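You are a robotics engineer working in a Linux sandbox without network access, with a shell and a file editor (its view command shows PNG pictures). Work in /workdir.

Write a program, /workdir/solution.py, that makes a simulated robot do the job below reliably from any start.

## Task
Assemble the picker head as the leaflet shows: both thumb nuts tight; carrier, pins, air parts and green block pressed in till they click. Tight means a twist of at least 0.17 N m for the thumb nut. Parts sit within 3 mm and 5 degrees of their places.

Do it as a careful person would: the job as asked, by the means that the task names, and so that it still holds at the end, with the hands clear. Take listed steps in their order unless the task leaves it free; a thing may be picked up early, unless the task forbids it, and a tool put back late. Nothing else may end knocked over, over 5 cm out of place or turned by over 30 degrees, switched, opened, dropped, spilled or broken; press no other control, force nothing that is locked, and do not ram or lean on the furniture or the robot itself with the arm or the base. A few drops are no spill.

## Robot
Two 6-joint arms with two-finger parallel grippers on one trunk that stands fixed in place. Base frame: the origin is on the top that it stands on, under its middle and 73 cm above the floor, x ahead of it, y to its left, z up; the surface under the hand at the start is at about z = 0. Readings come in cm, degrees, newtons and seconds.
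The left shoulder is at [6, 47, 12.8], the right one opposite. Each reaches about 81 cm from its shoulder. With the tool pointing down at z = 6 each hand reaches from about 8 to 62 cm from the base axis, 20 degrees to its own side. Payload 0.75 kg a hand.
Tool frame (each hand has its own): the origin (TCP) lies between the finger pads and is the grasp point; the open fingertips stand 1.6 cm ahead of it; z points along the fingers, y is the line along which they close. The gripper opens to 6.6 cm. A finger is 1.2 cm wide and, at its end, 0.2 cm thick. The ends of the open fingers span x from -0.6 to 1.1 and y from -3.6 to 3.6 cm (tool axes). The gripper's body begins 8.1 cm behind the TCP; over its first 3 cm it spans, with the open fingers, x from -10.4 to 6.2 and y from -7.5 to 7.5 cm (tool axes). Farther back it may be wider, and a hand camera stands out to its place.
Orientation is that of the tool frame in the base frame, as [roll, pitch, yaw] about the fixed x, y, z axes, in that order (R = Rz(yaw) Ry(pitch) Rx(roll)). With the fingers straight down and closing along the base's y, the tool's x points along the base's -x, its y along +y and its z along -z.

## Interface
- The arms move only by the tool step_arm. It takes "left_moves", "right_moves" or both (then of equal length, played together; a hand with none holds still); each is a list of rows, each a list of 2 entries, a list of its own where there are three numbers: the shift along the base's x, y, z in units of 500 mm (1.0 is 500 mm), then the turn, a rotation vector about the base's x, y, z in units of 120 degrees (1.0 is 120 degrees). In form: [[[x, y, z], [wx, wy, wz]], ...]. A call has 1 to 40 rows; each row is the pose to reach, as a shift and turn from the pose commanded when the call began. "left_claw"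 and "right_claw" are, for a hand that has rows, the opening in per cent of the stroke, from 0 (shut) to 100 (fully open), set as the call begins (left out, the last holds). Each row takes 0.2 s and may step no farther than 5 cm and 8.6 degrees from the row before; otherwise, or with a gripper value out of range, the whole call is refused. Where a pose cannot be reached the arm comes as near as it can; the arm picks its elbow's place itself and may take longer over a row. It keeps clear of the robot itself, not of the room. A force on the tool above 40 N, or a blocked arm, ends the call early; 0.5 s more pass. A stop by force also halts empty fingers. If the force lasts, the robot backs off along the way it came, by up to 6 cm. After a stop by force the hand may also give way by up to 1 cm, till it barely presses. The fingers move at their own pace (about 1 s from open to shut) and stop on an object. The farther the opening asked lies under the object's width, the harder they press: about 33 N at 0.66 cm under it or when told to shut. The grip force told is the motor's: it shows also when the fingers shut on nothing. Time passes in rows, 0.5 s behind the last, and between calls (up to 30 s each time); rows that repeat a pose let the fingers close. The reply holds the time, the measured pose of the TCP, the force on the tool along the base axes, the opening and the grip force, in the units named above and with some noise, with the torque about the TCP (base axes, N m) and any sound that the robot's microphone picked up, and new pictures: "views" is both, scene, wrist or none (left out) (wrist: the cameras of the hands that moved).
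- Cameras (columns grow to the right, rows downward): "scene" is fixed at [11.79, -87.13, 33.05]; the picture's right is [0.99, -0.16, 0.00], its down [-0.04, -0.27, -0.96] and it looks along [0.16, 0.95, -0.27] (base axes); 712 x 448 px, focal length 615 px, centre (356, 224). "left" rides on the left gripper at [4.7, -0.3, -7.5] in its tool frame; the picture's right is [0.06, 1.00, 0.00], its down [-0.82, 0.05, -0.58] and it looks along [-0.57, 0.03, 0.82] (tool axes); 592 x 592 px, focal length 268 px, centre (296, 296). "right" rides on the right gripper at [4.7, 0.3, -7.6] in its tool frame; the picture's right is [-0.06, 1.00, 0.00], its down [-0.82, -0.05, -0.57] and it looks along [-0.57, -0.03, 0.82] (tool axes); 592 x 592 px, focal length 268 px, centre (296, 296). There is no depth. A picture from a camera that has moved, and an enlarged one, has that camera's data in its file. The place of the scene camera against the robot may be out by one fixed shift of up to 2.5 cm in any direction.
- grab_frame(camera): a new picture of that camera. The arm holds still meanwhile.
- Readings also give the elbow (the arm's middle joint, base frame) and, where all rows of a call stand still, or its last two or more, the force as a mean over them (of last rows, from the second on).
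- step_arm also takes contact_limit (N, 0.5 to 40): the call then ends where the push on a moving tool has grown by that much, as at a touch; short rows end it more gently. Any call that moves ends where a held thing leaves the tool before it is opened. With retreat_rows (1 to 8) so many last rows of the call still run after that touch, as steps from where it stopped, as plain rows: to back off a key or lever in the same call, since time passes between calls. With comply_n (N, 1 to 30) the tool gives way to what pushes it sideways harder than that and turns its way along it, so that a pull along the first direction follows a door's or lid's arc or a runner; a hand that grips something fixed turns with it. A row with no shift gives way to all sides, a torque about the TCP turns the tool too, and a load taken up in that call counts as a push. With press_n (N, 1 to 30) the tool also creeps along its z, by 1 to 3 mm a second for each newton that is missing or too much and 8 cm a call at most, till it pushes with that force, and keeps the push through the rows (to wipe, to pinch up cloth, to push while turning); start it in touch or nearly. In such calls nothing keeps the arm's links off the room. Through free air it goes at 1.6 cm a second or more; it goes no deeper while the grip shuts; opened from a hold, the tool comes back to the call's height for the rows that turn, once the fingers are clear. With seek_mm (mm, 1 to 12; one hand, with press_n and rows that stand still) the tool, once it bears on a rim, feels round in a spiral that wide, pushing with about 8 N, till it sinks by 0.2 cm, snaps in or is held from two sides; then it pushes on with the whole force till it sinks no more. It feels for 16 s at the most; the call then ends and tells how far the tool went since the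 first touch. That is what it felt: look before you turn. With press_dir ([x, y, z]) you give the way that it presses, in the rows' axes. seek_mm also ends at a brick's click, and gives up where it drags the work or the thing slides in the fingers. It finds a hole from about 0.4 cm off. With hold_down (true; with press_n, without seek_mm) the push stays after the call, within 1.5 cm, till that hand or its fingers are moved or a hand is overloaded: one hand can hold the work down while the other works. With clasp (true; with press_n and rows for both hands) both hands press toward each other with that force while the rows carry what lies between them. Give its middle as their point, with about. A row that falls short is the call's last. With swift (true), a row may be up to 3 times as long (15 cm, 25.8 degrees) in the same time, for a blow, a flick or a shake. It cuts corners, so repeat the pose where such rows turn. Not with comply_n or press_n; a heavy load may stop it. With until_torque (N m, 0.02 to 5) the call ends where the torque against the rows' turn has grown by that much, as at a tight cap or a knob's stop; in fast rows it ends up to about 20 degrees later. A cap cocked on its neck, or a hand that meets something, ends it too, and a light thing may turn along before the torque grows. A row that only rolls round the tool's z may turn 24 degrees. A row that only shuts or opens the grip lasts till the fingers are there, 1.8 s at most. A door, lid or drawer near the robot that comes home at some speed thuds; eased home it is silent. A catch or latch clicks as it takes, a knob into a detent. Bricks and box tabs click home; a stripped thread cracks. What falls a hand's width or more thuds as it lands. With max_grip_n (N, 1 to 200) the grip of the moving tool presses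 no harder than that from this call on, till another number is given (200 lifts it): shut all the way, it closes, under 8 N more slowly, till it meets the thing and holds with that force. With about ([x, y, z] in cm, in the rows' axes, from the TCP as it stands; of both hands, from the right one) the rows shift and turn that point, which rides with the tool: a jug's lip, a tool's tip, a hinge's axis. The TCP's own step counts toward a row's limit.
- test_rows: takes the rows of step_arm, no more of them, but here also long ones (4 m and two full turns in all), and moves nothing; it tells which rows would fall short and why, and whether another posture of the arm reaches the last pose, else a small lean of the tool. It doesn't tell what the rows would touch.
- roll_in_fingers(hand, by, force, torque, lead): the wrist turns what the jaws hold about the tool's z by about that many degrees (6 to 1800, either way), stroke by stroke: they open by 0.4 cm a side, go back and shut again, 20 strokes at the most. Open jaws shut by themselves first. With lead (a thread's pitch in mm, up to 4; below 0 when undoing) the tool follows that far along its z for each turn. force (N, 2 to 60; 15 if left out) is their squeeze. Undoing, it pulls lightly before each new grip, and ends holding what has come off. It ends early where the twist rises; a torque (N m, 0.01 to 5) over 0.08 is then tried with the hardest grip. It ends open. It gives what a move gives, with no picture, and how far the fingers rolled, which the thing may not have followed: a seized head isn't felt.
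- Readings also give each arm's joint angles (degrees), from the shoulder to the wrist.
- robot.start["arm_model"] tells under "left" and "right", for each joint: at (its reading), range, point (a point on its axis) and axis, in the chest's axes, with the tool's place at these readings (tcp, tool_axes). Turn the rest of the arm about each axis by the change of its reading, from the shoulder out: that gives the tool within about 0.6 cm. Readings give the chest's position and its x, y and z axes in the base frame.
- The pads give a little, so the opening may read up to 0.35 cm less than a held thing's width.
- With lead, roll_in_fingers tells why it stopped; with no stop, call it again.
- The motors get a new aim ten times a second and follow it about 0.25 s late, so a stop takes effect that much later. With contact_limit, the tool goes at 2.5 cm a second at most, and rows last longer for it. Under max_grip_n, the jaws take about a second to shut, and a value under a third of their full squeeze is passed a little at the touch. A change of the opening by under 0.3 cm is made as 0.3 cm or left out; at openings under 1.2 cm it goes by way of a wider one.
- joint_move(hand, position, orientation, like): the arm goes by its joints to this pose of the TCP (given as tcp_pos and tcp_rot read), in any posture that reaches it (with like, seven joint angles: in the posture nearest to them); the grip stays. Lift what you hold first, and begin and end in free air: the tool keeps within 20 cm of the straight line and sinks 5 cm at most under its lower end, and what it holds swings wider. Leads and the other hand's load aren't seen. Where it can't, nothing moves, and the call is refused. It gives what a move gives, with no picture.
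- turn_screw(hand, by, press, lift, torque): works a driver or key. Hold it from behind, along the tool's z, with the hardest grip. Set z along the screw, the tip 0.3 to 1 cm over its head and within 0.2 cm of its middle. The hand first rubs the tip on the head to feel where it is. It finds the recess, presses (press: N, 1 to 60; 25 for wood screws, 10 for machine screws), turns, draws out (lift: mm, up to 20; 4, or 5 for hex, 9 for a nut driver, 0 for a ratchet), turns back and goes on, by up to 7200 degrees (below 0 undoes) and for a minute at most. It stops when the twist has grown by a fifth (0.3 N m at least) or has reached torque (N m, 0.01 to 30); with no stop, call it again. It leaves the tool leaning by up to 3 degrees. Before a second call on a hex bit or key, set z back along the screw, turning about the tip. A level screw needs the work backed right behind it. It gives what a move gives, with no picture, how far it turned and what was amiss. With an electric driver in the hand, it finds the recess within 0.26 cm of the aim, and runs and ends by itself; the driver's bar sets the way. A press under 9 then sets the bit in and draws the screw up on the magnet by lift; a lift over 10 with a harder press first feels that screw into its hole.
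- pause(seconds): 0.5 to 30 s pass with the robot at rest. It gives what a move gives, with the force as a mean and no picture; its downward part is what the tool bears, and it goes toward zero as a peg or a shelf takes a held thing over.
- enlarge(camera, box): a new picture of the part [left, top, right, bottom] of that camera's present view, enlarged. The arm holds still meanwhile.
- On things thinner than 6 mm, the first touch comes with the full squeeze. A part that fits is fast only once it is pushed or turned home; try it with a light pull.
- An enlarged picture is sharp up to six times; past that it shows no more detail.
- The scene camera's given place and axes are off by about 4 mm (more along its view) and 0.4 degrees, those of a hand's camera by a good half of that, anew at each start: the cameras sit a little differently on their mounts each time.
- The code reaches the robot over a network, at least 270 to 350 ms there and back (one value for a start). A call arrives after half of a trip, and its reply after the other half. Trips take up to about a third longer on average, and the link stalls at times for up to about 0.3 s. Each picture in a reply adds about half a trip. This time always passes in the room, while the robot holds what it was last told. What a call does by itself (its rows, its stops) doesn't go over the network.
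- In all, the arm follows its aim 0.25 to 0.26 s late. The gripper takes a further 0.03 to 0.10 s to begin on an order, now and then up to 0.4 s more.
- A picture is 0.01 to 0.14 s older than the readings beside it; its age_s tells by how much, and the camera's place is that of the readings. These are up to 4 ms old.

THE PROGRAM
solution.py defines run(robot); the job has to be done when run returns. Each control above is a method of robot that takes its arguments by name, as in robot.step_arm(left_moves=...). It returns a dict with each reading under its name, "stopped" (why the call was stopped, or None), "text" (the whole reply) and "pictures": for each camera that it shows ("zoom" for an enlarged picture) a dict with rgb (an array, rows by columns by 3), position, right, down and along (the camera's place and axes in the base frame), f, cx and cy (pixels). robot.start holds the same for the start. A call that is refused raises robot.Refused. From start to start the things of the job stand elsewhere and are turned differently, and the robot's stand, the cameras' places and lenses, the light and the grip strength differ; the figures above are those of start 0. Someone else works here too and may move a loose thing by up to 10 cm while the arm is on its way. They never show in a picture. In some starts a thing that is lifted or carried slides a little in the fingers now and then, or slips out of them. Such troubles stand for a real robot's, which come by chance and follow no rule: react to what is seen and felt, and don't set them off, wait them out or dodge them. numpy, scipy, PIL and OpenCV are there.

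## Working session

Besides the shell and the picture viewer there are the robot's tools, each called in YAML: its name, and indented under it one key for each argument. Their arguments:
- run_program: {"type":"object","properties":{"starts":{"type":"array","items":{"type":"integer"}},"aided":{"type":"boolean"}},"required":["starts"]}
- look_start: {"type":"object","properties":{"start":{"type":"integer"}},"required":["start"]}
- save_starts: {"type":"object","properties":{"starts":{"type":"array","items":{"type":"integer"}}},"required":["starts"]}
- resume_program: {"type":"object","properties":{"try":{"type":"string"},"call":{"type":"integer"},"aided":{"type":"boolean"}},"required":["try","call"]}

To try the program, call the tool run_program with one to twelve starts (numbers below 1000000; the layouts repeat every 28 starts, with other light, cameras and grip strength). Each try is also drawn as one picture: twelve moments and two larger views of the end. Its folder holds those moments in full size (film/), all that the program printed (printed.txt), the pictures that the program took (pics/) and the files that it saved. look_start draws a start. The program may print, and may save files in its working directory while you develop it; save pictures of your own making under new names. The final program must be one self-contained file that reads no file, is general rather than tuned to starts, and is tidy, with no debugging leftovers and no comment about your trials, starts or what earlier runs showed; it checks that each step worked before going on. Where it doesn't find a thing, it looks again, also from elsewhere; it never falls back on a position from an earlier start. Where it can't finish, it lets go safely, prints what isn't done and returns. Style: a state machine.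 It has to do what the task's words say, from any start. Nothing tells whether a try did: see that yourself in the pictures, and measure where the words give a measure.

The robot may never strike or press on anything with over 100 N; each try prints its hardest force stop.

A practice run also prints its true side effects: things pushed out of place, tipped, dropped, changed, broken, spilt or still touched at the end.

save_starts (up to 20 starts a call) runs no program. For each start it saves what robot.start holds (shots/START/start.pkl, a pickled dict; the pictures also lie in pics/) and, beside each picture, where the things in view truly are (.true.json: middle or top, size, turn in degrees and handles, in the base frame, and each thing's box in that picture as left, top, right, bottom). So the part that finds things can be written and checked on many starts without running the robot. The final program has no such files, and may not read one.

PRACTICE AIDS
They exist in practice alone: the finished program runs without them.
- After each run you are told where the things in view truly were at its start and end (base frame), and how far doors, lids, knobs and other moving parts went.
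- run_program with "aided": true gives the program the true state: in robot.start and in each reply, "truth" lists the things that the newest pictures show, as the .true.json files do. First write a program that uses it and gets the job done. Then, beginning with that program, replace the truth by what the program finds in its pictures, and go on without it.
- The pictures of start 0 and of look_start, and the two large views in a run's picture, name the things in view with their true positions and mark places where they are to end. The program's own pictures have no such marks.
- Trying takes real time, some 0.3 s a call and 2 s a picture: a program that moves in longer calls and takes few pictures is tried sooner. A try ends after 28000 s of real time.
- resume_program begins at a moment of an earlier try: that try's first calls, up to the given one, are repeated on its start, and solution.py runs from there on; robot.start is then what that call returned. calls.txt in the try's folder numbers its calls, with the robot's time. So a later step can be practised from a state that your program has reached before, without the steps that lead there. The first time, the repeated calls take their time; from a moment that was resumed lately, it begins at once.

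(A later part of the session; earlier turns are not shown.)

```bash
cd /workdir && cat src/c_models.py src/e_world.py
```

```text
# ----------------------------------------------------------------------------
# Drawings of the fixture, the parts and the gripper. The bench frame has its
# origin on the table under the flange's middle; a part's origin is its middle.
# ----------------------------------------------------------------------------

MAT_TOP, FLANGE_TOP, STUD_TOP = 0.8, 2.6, 10.1
MAT_MIDDLE, MAT_SIZE = np.array([-3.5, 0.0]), np.array([26.8, 61.8])
STUD_Y, BORE = 4.5, 1.24
PORT = (-3.6, 7.8)
POCKET = (2.6, 8.2)
PIN_SPACING = 1.25
RACK_TOP, SPACER_TOP = 2.17, 1.6
PIN_HOLES = [(6.0, y) for y in (-17.0, -20.0, -23.0, -26.0)]
SPACERS = [(5.3, 21.5), (-3.1, 21.5)]

# The levels that a part may rest on, from the topmost on: middle, size and height.
LEVELS = [(*at, 4.0, 12.0, SPACER_TOP) for at in SPACERS] + [
    (6.0, -21.5, 2.6, 12.4, RACK_TOP), (-2.0, -21.5, 4.0, 13.15, RACK_TOP), (0, 0, 11.14, 19.92, FLANGE_TOP),
    (*MAT_MIDDLE, *MAT_SIZE, MAT_TOP + 0.03), (0, 0, np.inf, np.inf, 0)]
FINGERTIP = np.array([0.33, 0.0, 1.6])


def flange_shape():
    s = Shape(0.25).block(11.14, 19.92, MAT_TOP + 0.05, FLANGE_TOP, 0.45)
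    for side, colour in ((1, BLUE), (-1, WARM)):
        stud = [(FLANGE_TOP, 0.3), (STUD_TOP - 0.1, 0.3), (STUD_TOP, 0.2)]
        s.lathe(stud, at=(0, side * STUD_Y), sides=16, creases=[2])
        port = (PORT[0], side * PORT[1])
        s.mark(circle(1.3), FLANGE_TOP, port, weight=2).mark(circle(0.915), FLANGE_TOP, port, weight=2)
        s.mark(circle(0.54), FLANGE_TOP, port, weight=2).cap(circle(1.1, 12) + port, FLANGE_TOP, [1], colour)
    s.hole(oblong(3.1, 2.5, 0.1), oblong(3.4, 2.8, 0.25), FLANGE_TOP, 0.15, POCKET, weight=2)
    return s.hole(oblong(2.66, 1.06, 0.1), oblong(2.9, 1.3, 0.22), FLANGE_TOP, 0.12, (POCKET[0], -POCKET[1]), weight=2)


def bench_shape():
    s = flange_shape().block(*MAT_SIZE, 0, MAT_TOP + 0.03, 0.4, at=MAT_MIDDLE)
    s.mark(oblong(25.95, 61.0, 0.4), MAT_TOP + 0.05, MAT_MIDDLE)
    s.block(4.0, 13.15, MAT_TOP + 0.05, 2.17, 0.25, at=(-2.0, -21.5))
    s.mark(circle(0.48), 2.17, (-2.0, -16.5)).mark(circle(0.48), 2.17, (-2.0, -21.0))
    s.mark(oblong(3.0, 1.28, 0.1), 2.17, (-2.0, -26.0))
    return s.block(2.6, 12.4, MAT_TOP + 0.05, 2.17, 0.25, at=(6.0, -21.5))


def leaflet_shape():
    """The board that the leaflet leans on; its origin is under the middle of its lower edge."""
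    s, face = Shape(0.6), unit((-0.87, 0, 0.49))
    corners = np.array([(0, -21.1, 0.55), (0, 21.1, 0.55), (14.85, 21.1, 26.7), (14.85, -21.1, 26.7)])
    for a, b in zip(corners, np.roll(corners, -1, 0)):
        s.line(a, b, face, face)
    s.solids.append(Solid.around([(x, y, z) for x, z in ((-0.3, 0), (14.9, 26.8), (18, 0)) for y in (-22.3, 22.3)]))
    return s


def column(x, y, radius, height):
    return Solid.around([(x + u, y + v, z) for u, v in circle(radius, 12) for z in (0, height)])


def air_part_foot(hex_top, hex_colour):
    s = Shape(0.08).lathe([(0, 0.27), (0.13, 0.395), (0.92, 0.395)], sides=24, colour=WARM, creases=[0])
    return s.lathe([(0.92, 0.79), (hex_top, 0.79)], sides=6, colour=hex_colour)


def fitting_shape():
    s = air_part_foot(1.62, GREY).lathe([(1.62, 0.68), (3.19, 0.68)], colour=BLUE, creases=[])
    s.lathe([(3.19, 0.73), (3.46, 0.73), (3.48, 0.71)], colour=BLUE, creases=[0, 2])
    return s.mark(circle(0.35), 3.48).cap(circle(0.55, 8), 3.48, [1], BLUE)


def silencer_shape():
    s = air_part_foot(1.53, WARM).lathe([(1.53, 0.645), (3.22, 0.645), (3.58, 0.415)], colour=WARM, creases=[2])
    return s.cap(circle(0.3, 8), 3.58, [1], WARM)


def terminal_shape():
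    s = Shape(0.1).block(2.6, 1.0, 0, 0.95, 0.06, (0.12, 0), colour=GREEN, creases=[1])
    s.block(3.0, 1.5, 0.95, 3.1, 0.16, (0, 0.08), colour=GREEN, creases=[0, 1])
    return s.cap(oblong(2.6, 1.1, 0.3), 3.1, [1], GREEN)


def reader_shape():
    s = Shape(0.12).block(3.0, 2.4, 0, 3.05, 0.2, (0.16, 0), colour=DARK)
    s.block(3.0, 2.4, 3.05, 5.05, 0.2, (0, 0.1), colour=WARM, creases=[1]).cap(oblong(2.5, 2.0, 0.4), 5.05, [1], WARM)
    return s.lathe([(5.05, 0.74), (5.2, 0.74)]).mark(circle(0.5), 5.2)


def spring_shape():
    s = Shape(0.1).lathe([(0, 1.03), (0.1, 1.135), (2.1, 1.135), (2.2, 1.03)], colour=RED, creases=[])
    return s.cap(circle(0.98), 2.2, [1], RED).cap(circle(0.98), 0, [1], RED, -1)


def piston_shape():
    s = Shape(0.1).lathe([(0, 1.03), (0.16, 1.19), (0.6, 1.19), (0.89, 1.19), (1.35, 1.19)], colour=WARM,
                         creases=[0, 2, 3, 4])
    s.cap(circle(0.9, 24), 1.35, [1], WARM).cap(circle(0.7, 12), 0, [1], WARM, -1)
    return s.lathe([(1.35, 0.6), (5.27, 0.6), (5.4, 0.47)], colour=GREY, creases=[0, 2])


def nut_shape():
    s = Shape(0.1).lathe([(0, 0.75), (0.05, 0.8), (0.5, 0.8)], colour=WARM, creases=[0, 1])
    s.lathe([(0.5, 1.235), (1.6, 1.235)], colour=WARM).mark(circle(0.39), 1.6).bore(0.32, 0, 0.15, up=-1, weight=2)
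    return s.cap(circle(1, 12), 1.6, [0.6, 1], WARM).cap(circle(1, 12), 0.5, [0.9, 1.1], WARM, -1)


def carrier_shape():
    s = Shape(0.12).lathe([(0, 1.04), (0.9, 1.04)]).block(4.4, 4.4, 0.9, 2.3, 0.6, (0.06, 0.06), colour=GREY)
    for x in (1, -1):
        for y in (1, -1):
            s.bore(0.333, 2.3, 0.1, at=(x * PIN_SPACING, y * PIN_SPACING), weight=2)
    return s.bore(0.6, 0, 0.1, up=-1).cap(circle(1, 8), 2.3, [0.4, 1], GREY)


def pin_shape():
    s = Shape(0.06).lathe([(0, 0.2), (0.1, 0.3), (0.9, 0.3)], sides=16, creases=[])
    s.lathe([(0.9, 0.55), (2.42, 0.55)], sides=24, colour=DARK)
    return s.lathe([(2.42, 0.15), (4.07, 0.15), (4.5, 0.05)], sides=16, creases=[])


def stack_shape(height, colour, top_bore=0.0, bottom_bore=0.0):
    """A part that goes over both studs."""
    s = Shape(0.2).block(5.2, 11.6, 0, height, 0.33, colour=colour)
    for z, up, bore in ((height, 1, top_bore), (0, -1, bottom_bore)):
        for side in (1, -1):
            s.bore(0.37, z, 0.07, at=(0, side * STUD_Y), up=up, weight=2)
        if bore:
            s.bore(bore, z, 0.08, up=up, weight=2)
        s.cap(oblong(4.4, 10.0, 1.5), z, [0.7, 1], colour, up)
    return s


def finger_slabs(opening):
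    """Both fingers, each as a wedge and its root: arrays of 2 x 2 x 2 corners."""
    wedge = [[[(x, y, z) for x in xs] for y in ys]
             for xs, ys, z in (((-0.16, 0.82), (-0.02, 0.18), 1.6), ((-2.23, 1.88), (0.56, 2.85), -4.0))]
    root = [[[(x, y, z) for x in (-2.5, 2.5)] for y in (0.55, 3.3)] for z in (-3.5, -8.1)]
    return [(np.array(slab) + (0, opening / 2, 0)) * (1, side, 1) for side in (1, -1) for slab in (wedge, root)]


def finger_solids(opening):
    return [Solid.around(slab.reshape(-1, 3)) for slab in finger_slabs(opening)]


def slab_points(slab, spacing, layers=None):
    """Points on the surface of a slab of 2 x 2 x 2 corners, layer by layer."""
    points = []
    for share in np.linspace(0, 1, int(norm(slab[1, 0, 0] - slab[0, 0, 0]) / spacing) + 2) if layers is None else layers:
        (a, b), (c, d) = slab[0] + share * (slab[1] - slab[0])
        us, vs = (np.linspace(0, 1, int(norm(e - a) / spacing) + 2) for e in (b, c))
        points += [a + u * (b - a) + v * (c - a) for u in us for v in vs
                   if share in (0, 1) or u in (0, 1) or v in (0, 1)]
    return np.array(points)


def body_slabs():
    """The gripper's body, its camera, its wrist and the box on its back."""
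    slabs = [[[[(x, y, z) for x in xs] for y in ys] for z in zs] for xs, ys, zs in (
        ((-2.0, 2.0), (-7.5, 7.5), (-8.1, -10.5)), ((2.0, 6.2), (-0.9, 0.9), (-7.5, -11.0)),
        ((-3.5, 3.5), (-3.5, 3.5), (-10.5, -24.0)))]
    box = (((-10.4, -8.2), (-12.0, -10.2)), ((-6.8, -10.6), (-8.4, -12.6)))
    return list(np.array(slabs + [[[[(x, y, z) for x, z in ends] for y in (-2.1, 2.1)] for ends in box]]))


def hand_solids(tool, opening):
    return [Solid.around(apply(tool, slab.reshape(-1, 3))) for slab in finger_slabs(opening) + body_slabs()]


@functools.lru_cache(maxsize=None)
def hand_points(opening):
    """Points on the gripper's surface, each with the room that it should be given."""
    slabs = finger_slabs(opening)
    points = [slab_points(wedge, 0.5, (0, 0.06, 0.13, 0.2, 0.28, 0.37)) for wedge in slabs[::2]]
    points += [slab_points(wedge, 0.9, (0.48, 0.6, 0.73, 0.86, 0.99)) for wedge in slabs[::2]]
    points = np.vstack(points + [slab_points(slab, 1.4) for slab in slabs[1::2] + body_slabs()])
    return points, np.interp(-points[:, 2], (-1.6, 0, 4, 9), (0.03, 0.12, 0.4, 0.8))


def finger_outline(opening):
    """The fingers' edges as the hand's camera sees them."""
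    s = Shape(0.08)
    far_tip, near_tip = np.array([-0.157, -0.02, 1.608]), np.array([0.816, -0.02, 1.608])
    lines = ((far_tip, np.array([-1.86, 0.463, -3.0])), (far_tip, near_tip),
             (near_tip + (0, 0.2, 0), np.array([0.816 + 0.48, 1.385, -0.93])))
    for side in (1, -1):
        for ends in lines:
            a, b = ((end + (0, opening / 2, 0)) * (1, side, 1) for end in ends)
            s.line(a + 0.04 * (b - a), b - 0.1 * (b - a), -EZ, -EZ, weight=1 if ends is not lines[1] else 3)
    return s

# ----------------------------------------------------------------------------
# What the robot knows of its bench, and how it looks at it.
# ----------------------------------------------------------------------------

class Kind:
    """A kind of part.

    fold: how many turns about its axis are alike (0: all); flips: whether both ends are alike.
    rests: its directions that point up when the robot lays it down; ups: those that may be found pointing up.
    likenesses: poses in its own frame that look much like it at a glance.
    holds: where it is gripped, as closing direction, width, height over its foot and the fingertips' reach past that.
    makeshifts: other holds, which serve only to get it out of a tight spot.
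    """

    def __init__(self, name, shape, hue, fold, rests, ups, holds, makeshifts=(), flips=False, likenesses=(), weight=0.0):
        self.name, self.shape, self.hue, self.fold, self.flips = name, shape.centred(), hue, fold, flips
        self.likenesses, self.weight = [np.eye(4), *likenesses], weight
        self.rests, self.ups = [unit(up) for up in rests], [unit(up) for up in ups]
        self.holds, self.makeshifts = holds, makeshifts
        self.corners = np.vstack([s.corners for s in shape.solids])
        self.height, self.radius = np.ptp(self.corners[:, 2]), np.linalg.norm(self.corners, axis=1).max()
        edges = shape.edges[:, :3]
        self.points = edges[np.unique(np.rint(edges / 0.4), axis=0, return_index=True)[1]]

    def rolling(self, t):
        """The covariance of its pose t that comes from its being round."""
        return block_diag(np.zeros((3, 3)), np.outer(t[:3, 2], t[:3, 2]) * (0 if self.fold else 0.1))

    def twins(self):
        """The turns that leave it as it is."""
        turns = [turn(EZ, a) for a in range(0, 360, 360 // (self.fold or 24))]
        return np.array([pose(r=r @ flip) for r in turns for flip in (np.eye(3), turn(EX, 180))[:1 + self.flips]])

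    def yaws(self, up, step):
        """The headings that differ when it lies with this direction up."""
        if abs(up[2]) > 0.9:
            return np.arange(0, 360 / self.fold, step) if self.fold else [0]
        return np.arange(0, 180 if self.flips else 360, step)


HEX_ROLLS = [pose(r=turn(EZ, degrees)) for degrees in (20, 40)]
QUARTER_TURNS = [pose(r=turn(EY, degrees)) for degrees in (90, 180, 270)]
PLATE_HOLDS = [(EX, 5.2, 0.4, 0.6), (EX, 5.2, 0.4, 0.3)]
AIR_PART_FOOT = [(EX, 1.47, 1.2, 0.35), (EX, 0.79, 0.35, 0.35)]
FITTING = Kind("air fitting", fitting_shape(), BLUE, 0, [EY], [EY, EZ, -EZ], [(EX, 1.4, 2.55, 0.35)],
               [(EZ, 3.48, 1.74, 0.35), (EX, 1.45, 3.3, 0.35), *AIR_PART_FOOT], likenesses=HEX_ROLLS)
SILENCER = Kind("air silencer", silencer_shape(), WARM, 0, [EY], [EY, EZ], [(EX, 1.3, 2.5, 0.35)],
                [(EZ, 3.58, 1.79, 0.35), (EX, 1.3, 3.2, 0.35), *AIR_PART_FOOT], likenesses=HEX_ROLLS)
TERMINAL = Kind("green block", terminal_shape(), GREEN, 2, [EY, EX], [EY, EX, EZ, -EZ],
                [(EX, 3.0, 2.05, 0.4), (EY, 1.5, 2.05, 0.5)], [(EZ, 3.1, 1.55, 0.4), (EX, 2.6, 0.4, 0.3)],
                likenesses=QUARTER_TURNS)
READER = Kind("code reader", reader_shape(), WARM, 2, [EZ, EY, EX], [EZ, EY, EX, -EZ],
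              [(EX, 3.0, 3.4, 0.7), (EY, 2.4, 3.4, 0.8)],
              [(EZ, 5.2, 2.6, 0.6), (EX, 3.0, 1.4, 0.7), (EY, 2.4, 1.4, 0.8)])
INSULATOR = Kind("insulating plate", stack_shape(0.8, WARM), WARM, 2, [EZ], [EZ], PLATE_HOLDS, flips=True, weight=0.5)
CYLINDER = Kind("cylinder block", stack_shape(4.6, GREY, BORE), GREY, 2, [EZ], [EZ], [(EX, 5.2, 3.0, 1.1)], weight=4.0)
SPRING = Kind("spring", spring_shape(), RED, 0, [EZ], [EZ, EY], [(EX, 2.27, 1.7, 0.45)], [(EZ, 2.2, 1.1, 0.6)], True)
PISTON = Kind("piston", piston_shape(), WARM, 0, [EZ], [EZ, (0, 1, -0.15)], [(EX, 1.2, 4.0, 0.4)], weight=0.6)
END_PLATE = Kind("end plate", stack_shape(0.8, DARK, 0.7, 0.7), DARK, 2, [EZ], [EZ], PLATE_HOLDS, flips=True, weight=1.0)
NUT = Kind("thumb nut", nut_shape(), WARM, 0, [EZ, EY], [EZ, EY, -EZ], [(EX, 2.47, 1.05, 0.8)],
           likenesses=[pose(0.5 * EZ, turn(EX, 180))])
CARRIER = Kind("pin carrier", carrier_shape(), GREY, 4, [EZ, EY], [EZ, -EZ, (0, 0.55, 1), (0.4, 0.4, 1)],
               [(EX, 4.4, 1.6, 0.65)])
PIN = Kind("pin", pin_shape(), DARK, 0, [EY], [EY], [(EX, 1.1, 1.7, 0.45)])


class Part:
    """One part: where it was last seen, the views that showed it there, and whether it is mounted or in the rack."""

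    def __init__(self, kind, t, views=(), racked=False):
        self.kind, self.views, self.racked, self.mounted = kind, list(views), racked, False
        self.put(t)

    def put(self, t):
        self.pose = t
        self.solids = [s.moved(t) for s in self.kind.shape.solids]

    def overlaps(self, other):
        return any(np.mean(np.min([s.gap(apply(a.pose, a.kind.points)) for s in b.solids], 0) < 0.1) > 0.25
                   for a, b in ((self, other), (other, self)))


class World:
    def __init__(self, robot):
        self.arms = [Arm(robot, "left"), Arm(robot, "right")]
        self.flange, self.bench, self.leaflet = flange_shape(), bench_shape(), leaflet_shape()
        self.parts = []
        self.furniture, self.levels = {}, np.array(LEVELS)
        self.helper, self.helper_solids = None, []

    def free_arms(self):
        return [arm for arm in self.arms if arm is not self.helper]

    def solids(self, but=()):
        return self.helper_solids + [s for part in self.parts if part not in but for s in part.solids]

    def uprights(self):
        return [solid for name, solid in self.furniture.items() if name in ("left", "right", "mast")]

    def blockers(self, but=()):
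        """Everything that is known to hide what lies behind it."""
        return self.bench.solids + self.uprights() + [self.furniture["leaflet"]] + self.solids(but)

    def admits(self, part):
        """Whether a part can be where it seems to be, rather than inside the robot or on the leaflet's pictures."""
        return (all(solid.gap(part.pose[:3, 3]) > 0.5 * part.kind.radius for solid in self.uprights())
                and self.furniture["leaflet"].gap(apply(part.pose, part.kind.points)).min() > -0.7)

    def unexplained(self, views, but=()):
        """Copies of the views in which the edges of the bench and of known parts count for little."""
        known = [(self.bench, np.eye(4))] + [(part.kind.shape, part.pose) for part in self.parts if part not in but]
        return [without_edges(view, known) for view in views]

    def floor(self, points):
        """The height of the bench under each point."""
        over = (np.abs(points[:, None, :2] - self.levels[:, :2]) < self.levels[:, 2:4] / 2).all(-1)
        return self.levels[over.argmax(1), 4]

    def mount(self, part):
        """Notes that a part is in its seat. A broad one becomes a level that others may come to lie on."""
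        part.mounted = True
        low, high = part.kind.corners.min(0), part.kind.corners.max(0)
        if min(high[:2] - low[:2]) > 4:
            self.levels = np.vstack([(0, 0, *(high - low)[:2], part.pose[2, 3] + high[2]), self.levels])

    def lowered(self, kind, t):
        """The pose t, shifted up or down till the part touches the bench."""
        points = apply(t, kind.points)
        return shifted(t, EZ * (self.floor(points) - points[:, 2]).max())

    def settled(self, kind, t):
        """The pose t, tipped over the bench's steps till the part's middle lies lowest."""
        axes, t = np.c_[circle(1, 8), np.zeros(8)], self.lowered(kind, t)
        for degrees in (8, 8, 8, 8, 4, 4, 4, 2, 2, 1):
            trials = [self.lowered(kind, pose(t[:3, 3], turn(axis, degrees) @ t[:3, :3])) for axis in axes]
            t = min([t] + trials, key=lambda u: u[2, 3] + 0.004 * (u is not t))
        return t

    def room(self, points, wanted=0.0, but=(), far=2.5):
        """The least gap between the points and anything else, beyond the gap that each point wants."""
        solids = self.bench.solids + list(self.furniture.values()) + self.solids(but)
        wanted = np.broadcast_to(wanted, len(points))
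        least = min(far, (points[:, 2] - wanted).min())
        bounds = np.array([s.bounds for s in solids]) + [[-far - 1], [far + 1]]
        for k in np.flatnonzero(((bounds[:, 0] < points.max(0)) & (bounds[:, 1] > points.min(0))).all(1)):
            near = ((points > bounds[k, 0]) & (points < bounds[k, 1])).all(1)
            if near.any():
                least = min(least, (solids[k].gap(points[near]) - wanted[near]).min())
        return least

    def hand_room(self, tool, opening, but=()):
        points, wanted = hand_points(round(opening * 5) / 5)
        return self.room(apply(tool, points), wanted, but)

    # Where the hands and their cameras are

    def find_bench(self, arm, yaws):
        """Looks for the flange, at these headings, in the arm's present view and anchors the bench frame on it."""
        view = arm.shoot()
        middles = np.array([(x, y, 0.0) for x in range(16, 60, 8) for y in range(-24, 25, 8)])
        matches = [match_on_level(self.flange, pose(p, turn(EZ, yaw)), [view], 4.8, 0.3, grain=0.3)
                   for p in middles[view.shows(middles)] for yaw in yaws]
        fits = [fit_shape(self.bench, t, [view], spread(1.5, 4), blur=(6, 5, 4, 3, 2, 1.5))
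                for _, t in sorted(matches, key=lambda m: -m[0])[:6]]
        best = max(fits, key=lambda f: f.score * min(1.0, f.count / 150))
        if best.score < 0.5 or best.count < 100:
            return False
        stand = inv(pose(best.pose[:3, 3] * (1, 1, 0), turn(EZ, heading_of(best.pose))))
        for each in self.arms:
            each.stand = stand
            self.furniture[each.hand] = column(*each.base()[:2, 3], 10, 22)
        self.furniture["mast"] = column(*stand[:2, 3], 5.5, 70)
        self.furniture["leaflet"] = Solid.around([(x, y, z) for x, z in ((11, 0), (26, 27), (35, 0)) for y in (-38, 38)])
        self.furniture["cloth"] = Solid.box((-16, 1), (-58, -36), (0, 4.5))
        return True

    def find_leaflet(self, views):
        """Replaces the room that is left for the leaflet by its true place."""
        matches = [match_on_level(self.leaflet, pose((15, y, 0), turn(EZ, yaw)), views, 4, 0, self.solids(), 0.25)
                   for y in (-16, -8, 0, 8, 16) for yaw in range(-8, 9, 2)]
        fits = [fit_shape(self.leaflet, t, views, spread((0.5, 0.5, 0.03), (0.3, 1, 2)), blur=(5, 3, 2, 1.5))
                for _, t in sorted(matches, key=lambda m: -m[0])[:4]]
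        best = max(fits, key=lambda f: f.score)
        if best.score > 0.45:
            self.furniture["leaflet"] = self.leaflet.solids[0].moved(best.pose)
        return best

    def calibrate_mount(self, arm):
        """Finds how the camera sits on the hand from the edges of the fingers."""
        whole = arm.shoot()
        views = [whole, arm.zoom(whole, apply(arm.tool(), FINGERTIP), arm.opening + 3)]
        sensitivity = np.zeros((6, len(arm.state)))
        sensitivity[:, arm.MOUNT] = about(arm.given_mount[:3, 3], np.eye(3), np.zeros(3))
        for view in views:
            view.pose, view.blinds = arm.mount(), []
        prior = sensitivity @ arm.covariance @ sensitivity.T
        fingers = finger_outline(arm.opening)
        fit = fit_shape(fingers, np.eye(4), views[:1], prior, blur=(8, 6, 4, 3, 2))
        fit = fit_shape(fingers, fit.pose, views, prior, blur=(3, 2, 1.5), prior=np.eye(4))
        if fit.score > 0.4:
            arm.learn(sensitivity, twist_between(np.eye(4), inv(fit.pose)), fit.information)
        return fit

    def localise(self, arm, views, centre, hidden=()):
        """Corrects the arm's calibration, and so the poses of views from one place, by the bench in them."""
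        whole, blockers = views[0], self.solids() + list(hidden)
        sensitivity = arm.sensitivity(centre)
        prior = sensitivity @ arm.covariance @ sensitivity.T
        per_cm = whole.f / norm(centre - whole.pose[:3, 3])
        doubt = per_cm * math.sqrt(np.trace(prior[:3, :3]) + 50 * np.trace(prior[3:, 3:]))
        starts = [np.eye(4)]
        if doubt > 4:
            starts += self._slid_benches(whole, centre, doubt, blockers)
        blur = [b for b in (8, 6, 4, 3, 2) if b < doubt + 2] + [1.5]
        fits = [fit_shape(self.bench, t, [whole], prior, blockers, blur, np.eye(4), centre, 250) for t in starts]
        fit = max(fits, key=lambda f: f.score)
        blur = (3, 2, 1.4) if len(views) > 1 else (1.2,)
        fit = fit_shape(self.bench, fit.pose, views, prior, blockers, blur, np.eye(4), centre)
        if fit.score > 0.3 and fit.count > 15:
            back = inv(fit.pose)
            arm.learn(sensitivity, np.r_[apply(back, centre) - centre, rotvec(back)], fit.information)
            for view in views:
                view.pose = arm.camera()
        return fit

    def _slid_benches(self, view, centre, doubt, blockers):
        """Poses of the bench, rolled and slid across the picture, that match its edges best."""
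        eye, found = view.pose[:3, 3], []
        for roll in (-6, -3, 0, 3, 6) if doubt > 10 else (0,):
            t = twisted(np.eye(4), np.r_[0, 0, 0, unit(centre - eye) * math.radians(roll)], eye)
            reach = int(min(1.2 * doubt + 3, 40))
            score, slide = best_slide(slide_scores(self.bench, t, view, reach, 2, 0, blockers, 200), 2, 2 * reach)
            shift = view.pose[:3, :2] @ slide * apply(inv(view.pose), centre)[2] / view.f
            found.append((score, shifted(t, shift)))
        return [t for _, t in sorted(found, key=lambda m: -m[0])[:2]]

    def look(self, arm, point, size=None, hidden=()):
        """A whole view and, with size, an enlarged one round point, both placed by the bench."""
        views = [arm.shoot()]
        if size:
            views.append(arm.zoom(views[0], point, size))
        self.localise(arm, views, point, hidden)
        return views
```

```bash
cd /workdir && cat src/f_find.py
```

```text
# ----------------------------------------------------------------------------
# Finding parts in views.
# ----------------------------------------------------------------------------

# The least qualities of a fit for a part in its seat, a pin in the rack, a loose part, and one that needs no second look.
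SEATED, RACKED, THERE, SURE = 0.4, 0.62, 0.58, 0.74


def quality(kind, fit, views, blockers):
    """How well a fitted part agrees with the views, in its edges and its colours, from 0 to 1."""
    inside, outside = colour_match(kind.shape, fit.pose, views, kind.hue, blockers)
    return (0.7 * fit.score + 0.3 * inside - 0.3 * outside) * min(1.0, fit.count / 15)


def blurs(views, t, sizes):
    """Sizes in cm at pose t, as pixels of the view that shows it largest."""
    return np.maximum(np.array(sizes) * max(v.f / norm(v.pose[:3, 3] - t[:3, 3]) for v in views), 1.25)


def climb(world, kind, match, views, blockers, grain):
    """Turns a matched pose step by step, for as long as it matches better."""
    for size in np.array([0.5, 0.25]) / kind.radius:
        for _ in range(3):
            t = match[1]
            trials = [world.lowered(kind, twisted(t, np.r_[0, 0, 0, sign * size * axis], t[:3, 3]))
                      for axis in t[:3, :3].T[:3 if kind.fold else 2] for sign in (1, -1)]
            best = max((match_on_level(kind.shape, u, views, 0.5, 0.25, blockers, grain) for u in trials),
                       key=lambda m: m[0])
            if best[0] < match[0] + 0.005:
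                break
            match = best
    return match


def resting_matches(world, kind, views, point, radius, blockers, grain):
    """The best match of each way that a part may lie within radius of a point, best first."""
    step = min(30, 60 / kind.radius)
    matches = []
    for up in kind.ups:
        for yaw in kind.yaws(up, step):
            t = world.lowered(kind, pose(point, turn(EZ, yaw) @ swing(up, EZ)))
            matches.append(match_on_level(kind.shape, t, views, radius, 0.25, blockers, grain))
    return sorted(matches, key=lambda m: -m[0])


def fit_resting(world, kind, t, views, blockers):
    """Fits a part that rests on the bench, starting from pose t. Gives its quality and pose."""
    for blur in blurs(views, t, ((0.2, 0.12), (0.1, 0.07), (0.05, 0.04))):
        covariance = spread((0.4, 0.4, 0.06), 5) + kind.rolling(t)
        fit = fit_shape(kind.shape, t, views, covariance, blockers, blur, world.lowered(kind, t), most=250)
        t = fit.pose
    afloat = abs((t - world.lowered(kind, t))[2, 3])
    return quality(kind, fit, views, blockers) - 0.1 * ramp(afloat, 0.12, 0.35), t


def fit_flat(world, kind, t, views, blockers):
    """The quality and pose of a part near pose t, given that it rests on one level and leans on nothing."""
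    t = world.settled(kind, t)
    covariance = spread((0.2, 0.2, 0.03), (0.15, 0.15, 4)) + kind.rolling(t)
    fit = fit_shape(kind.shape, t, views, covariance, blockers, blurs(views, t, (0.12, 0.07, 0.05, 0.04)), most=250)
    return quality(kind, fit, views, blockers), fit.pose


def recognise(world, kind, views, guess, radius, but=()):
    """The pose of the best part of this kind that lies within radius of a guessed pose. One that lies flat is preferred."""
    point = guess[:3, 3]
    blockers = world.blockers(but)
    grain = max(0.1, radius / 25, 1.2 * min(norm(v.pose[:3, 3] - point) / v.f for v in views))
    matches = resting_matches(world, kind, views, point, radius, blockers, grain)
    chosen = []
    for match in matches:
        if len(chosen) < 3 and match[0] > 0.7 * matches[0][0] and all(differ(kind, match[1], m[1]) for m in chosen):
            chosen.append(match)
    starts = []
    for match in chosen:
        tipped = world.settled(kind, match[1])
        if differ(kind, tipped, match[1], 0.1, 4):
            starts.append(match_on_level(kind.shape, tipped, views, 0.6, 0.25, blockers, grain)[1])
        starts.append(climb(world, kind, match, views, blockers, grain)[1])
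    fits = [fit_resting(world, kind, t, views, blockers) for t in [guess] + starts]
    free = max(fits, key=lambda f: f[0] + 0.02 * (f is fits[0]))
    fits = [free] + [fit_resting(world, kind, world.lowered(kind, free[1] @ like), views, blockers)
                     for like in kind.likenesses[1:]]
    flats = [fit_flat(world, kind, t, views, blockers) for score, t in fits
             if score > free[0] - 0.15 and np.ptp(world.floor(apply(t, kind.points))) < 0.1]
    return max(fits + [(score + 0.05, t) for score, t in flats], key=lambda f: f[0])[1]


def agreement(world, part, views):
    """How well the views agree with a part that lies just where it is believed to, by edges of its own."""
    views = world.unexplained(views, [part])
    blockers, blur = world.blockers([part]), blurs(views, part.pose, (0.08, 0.05, 0.04))
    fit = fit_shape(part.kind.shape, part.pose, views, spread(0.06, 1.5), blockers, blur)
    return quality(part.kind, fit, views, blockers) * world.admits(part)


def worth(view, points, blockers):
    """How much a view tells of what lies at each point, from 0 to 1."""
    sight = view.pose[:3, 3] - points
    distance = np.linalg.norm(sight, axis=1)
    return view.shows(points, blockers, 8) * np.minimum(25 / distance, 1) ** 2 * ramp(sight[:, 2] / distance, 0.4, 0.65)


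class Tile:
    """A square of the bench: its cells, and the views of it, each with a cell that it shows and its worth at each."""

    HALF, GRAIN = 3.0, 0.15

    def __init__(self, world, middle, views, blockers):
        self.cells = level_grid(self.HALF, self.GRAIN) + middle
        points, size = self.cells.reshape(-1, 3), self.cells.shape[:2]
        points[:, 2] = world.floor(points)
        free = np.all([solid.gap(points + height * EZ) > 0 for solid in blockers for height in (0.4, 1.0)], 0)
        self.seen = []
        for view in views:
            worths = cv2.blur(worth(view, points + 1.2 * EZ, blockers).reshape(size), (9, 9)) ** 2 * free.reshape(size)
            if worths.mean() > 0.03:
                bare = copy.copy(view)
                bare.blinds = []
                self.seen.append((bare, np.tensordot(worths, self.cells) / worths.sum(), worths))
        self.seen = sorted(self.seen, key=lambda s: -s[2].sum())[:3]

    def possible(self, kind):
        """The cells that have this kind's hue close by or, if it has none, unknown edges in all directions."""
        around = level_grid(self.HALF + 15 * self.GRAIN, self.GRAIN) + self.cells[20, 20] + EZ
        near = np.ones((1 + 2 * int(4 * min(kind.radius, 3.7)),) * 2)
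        signs = []
        for view, _, worths in self.seen:
            pixels = view.project(around)
            if kind.hue < DARK:
                layers = [cv2.blur(colour_shares(view.sample(pixels))[kind.hue], (4, 4))]
            else:
                layers = [cv2.remap(edges, np.float32(pixels), None, cv2.INTER_LINEAR) / 255 for edges in view.maps(1)[:8:2]]
            signs.append(np.min([cv2.dilate(layer, near) for layer in layers], 0)[15:-15, 15:-15] * (worths > 0.1))
        return np.max(signs, 0) > 0.5

    def matches(self, kind):
        """The best score and pose here of each way that a part may lie."""
        possible = self.possible(kind)
        for up in kind.ups if possible.any() else ():
            for yaw in kind.yaws(up, min(20, 60 / kind.radius)):
                axes = turn(EZ, yaw) @ swing(up, EZ)
                height = -EZ * (kind.corners @ axes[2]).min()
                scores = sum(worths * shift_scores(kind.shape, pose(anchor + height, axes), view, self.cells - anchor,
                                                   0.25, (), self.GRAIN) for view, anchor, worths in self.seen)
                scores = possible * (scores + 0.05) / (sum(worths for _, _, worths in self.seen) + 0.2)
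                best = np.unravel_index(scores.argmax(), scores.shape)
                yield float(scores[best]), pose(self.cells[best] + height, axes)


def bench_tiles(world, views):
    views, blockers = world.unexplained(views), world.blockers()
    tiles = [Tile(world, (x, y, 0), views, blockers) for x in range(-33, 16, 6) for y in range(-39, 34, 6)]
    return [tile for tile in tiles if tile.seen]


def best_views(world, views, point):
    """The three views, or fewer, that show a point best; the very best comes last."""
    worths = np.array([worth(view, point[None], world.blockers())[0] for view in views])
    return [views[k] for k in np.argsort(worths)[-3:] if worths[k] > 0.4 * worths.max(initial=0)]


class Sightings:
    """The places on the bench that look like a part of one kind. They are fitted only as they are asked for."""

    def __init__(self, world, kind, views, tiles):
        self.world, self.kind, self.views = world, kind, views
        self.places, self.fits = [], {}
        for _, t in sorted((match for tile in tiles for match in tile.matches(kind)), key=lambda m: -m[0])[:400]:
            if all(norm((t - other.pose)[:2, 3]) > max(0.8 * kind.radius, 1.8) for other in self.places):
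                self.places.append(Part(kind, t))

    def is_free(self, part):
        return self.world.admits(part) and not any(part.overlaps(other) for other in self.world.parts)

    def best(self, count):
        """The qualities and parts in the most likely places that no known part takes up, best first."""
        places = list(itertools.islice(filter(self.is_free, self.places), count))
        for place in places:
            views = [] if place in self.fits else best_views(self.world, self.views, place.pose[:3, 3])
            if views:
                part = Part(self.kind, recognise(self.world, self.kind, views, place.pose, 1.0), views)
                self.fits[place] = agreement(self.world, part, views), part
        fits = [self.fits[place] for place in places if place in self.fits]
        return sorted((f for f in fits if self.is_free(f[1])), key=lambda f: -f[0])


def racked_pins(world, views):
    """The pins that the views show standing in the rack, other than those that are known."""
    pins = []
    for hole in PIN_HOLES:
        pin = Part(PIN, pose((*hole, RACK_TOP - 0.88 + PIN.height / 2)), racked=True)
        chosen = best_views(world, views, pin.pose[:3, 3] + EZ)
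        if chosen and not any(pin.overlaps(other) for other in world.parts) and agreement(world, pin, chosen) > RACKED:
            pins.append(pin)
    return pins


def find_parts(world, kinds, views):
    """Adds a part for each of the listed kinds to the world, the clearest first. Gives those that are in doubt.

    Of two kinds that fit about as well, the taller one explains more of what is seen.
    """
    tiles, kinds, doubtful = bench_tiles(world, views), list(kinds), []
    sightings = {kind: Sightings(world, kind, views, tiles) for kind in dict.fromkeys(kinds)}
    while True:
        found = [f for kind in dict.fromkeys(kinds) for f in sightings[kind].best(2 + kinds.count(kind))
                 if f[0] > THERE - 0.1]
        if not found:
            return doubtful
        score, part = max(found, key=lambda f: f[0] + 0.02 * f[1].kind.height)
        kinds.remove(part.kind)
        world.parts.append(part)
        if score < SURE:
            doubtful.append(part)


def nearest_twin(kind, t, like):
    """Of the poses that are the same as t for this kind of part, the one turned most like another pose."""
    twins = t @ kind.twins()
    best = twins[np.argmax(np.einsum("nij,ij->n", twins[:, :3, :3], like[:3, :3]))]
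    return best if kind.fold else pose(best[:3, 3], swing(like[:3, 2], best[:3, 2]) @ like[:3, :3])


def differ(kind, a, b, cm=1.0, degrees=35):
    change = twist_between(a, nearest_twin(kind, b, a))
    return norm(change[:3]) > cm or math.degrees(norm(change[3:])) > degrees


def grip_point(t):
    """Where the pads hold a part that has pose t in the tool's frame."""
    along = (FINGERTIP / 2 - t[:3, 3]) @ t[:3, 2]
    return t[:3, 3] + t[:3, 2] * along * (abs(t[1, 2]) < 0.7)


def squeezed(kind, t):
    """A part's pose in the tool's frame once the pads have squared and centred it."""
    closing = max((sign * axis for axis in t[:3, :3].T for sign in (1, -1)), key=lambda v: v[1])
    if not kind.fold and abs(t[1, 2]) < 0.7:
        closing = unit(cross(t[:3, 2], cross(EY, t[:3, 2])))
    return twisted(t, np.r_[0, -grip_point(t)[1], 0, rotvec(swing(closing, EY))], grip_point(t))


def fit_held(arm, kind, in_hand, views, blockers):
    """The quality and the pose in the tool's frame of a held part, which may have slid or swung between the pads.

    The spring's outline tells little, so it is taken to have moved only on strong evidence.
    """
    tool = arm.tool()
    frame = block_diag(tool[:3, :3], tool[:3, :3])
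    per_cm = views[-1].f / norm(views[-1].pose[:3, 3] - tool[:3, 3])
    play, evidence = (0.02, 0.12) if kind is SPRING else (0.1, 0.04)

    def fitted(start, looseness):
        covariance = frame @ spread((looseness, 0.04, looseness), (15 * play, 40 * looseness, 15 * play)) @ frame.T
        t, blur = tool @ start, blurs(views, tool, (0.12, 0.08, 0.05, 0.03))
        fits = [fit_shape(kind.shape, t @ like, views, covariance + kind.rolling(t), blockers, blur,
                          centre=apply(tool, grip_point(start))) for like in kind.likenesses]
        fit = max(fits, key=lambda f: f.score + 0.03 * (f is fits[0]))
        return quality(kind, fit, views, blockers), inv(tool) @ fit.pose

    trials = []
    for degrees in (-30, -20, -10, 0, 10, 20, 30):
        for depth in (-0.5, 0, 0.5, 1.0):
            t = tool @ twisted(in_hand, np.r_[0, 0, depth, 0, math.radians(degrees), 0], FINGERTIP / 2)
            score, slide = best_slide(slide_scores(kind.shape, t, views[-1], 14, 4, 0.25, blockers), 4, 60)
            trials.append((score - 0.0005 * abs(degrees) - 0.03 * abs(depth),
                           inv(tool) @ shifted(t, views[-1].pose[:3, 1] * slide[1] / per_cm)))
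    kept = fitted(in_hand, play)
    moved = max((fitted(t, 0.3) for _, t in sorted(trials, key=lambda m: -m[0])[:2]), key=lambda f: f[0])
    return moved if moved[0] > kept[0] + evidence else kept


def refit(world, part, views, covariance=spread((0.2, 0.2, 0.05), 4)):
    """Corrects the pose of the carrier, which sways and tips on its rod."""
    blur = blurs(views, part.pose, (0.2, 0.14, 0.09, 0.06, 0.04, 0.03))
    fit = max((fit_shape(part.kind.shape, part.pose, views[-1:], covariance, world.solids([part]), blur[first:])
               for first in (0, 3)), key=lambda f: f.score)
    if fit.score > 0.4:
        part.put(fit.pose)
    return fit


def fit_seated(world, part, seat, views):
    """The quality and the pose of a part that should be in its seat, but may stand proud of it or lean."""
    kind, home = part.kind, seat.pose
    blockers = world.bench.solids + world.solids([part])
    if kind is PISTON:
        blockers = [Well(seat.mouth(), BORE)]
    blur = blurs(views, home, (0.15, 0.1, 0.06, 0.04))
    fits = []
    for height in np.arange(0, seat.entry + 0.3, max(0.35, seat.entry / 8)):
        for like in kind.likenesses:
            t = lifted(home, height) @ like
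            foot = t[:3, 3] - EZ * kind.height / 2
            fit = fit_shape(kind.shape, t, views, spread((0.06, 0.06, 0.3), 4) + kind.rolling(t), blockers, blur,
                            centre=foot, most=250)
            fits.append((quality(kind, fit, views, blockers) - 0.03 * (height > 0), fit.pose))
    return max(fits, key=lambda f: f[0])


def redness(view, middle, radii):
    """How red a view is on level circles round a point."""
    points = np.vstack([np.c_[circle(radius, 60), np.zeros(60)] for radius in radii]) + middle
    return float(colour_shares(view.sample(view.project(points)))[RED].mean())
```

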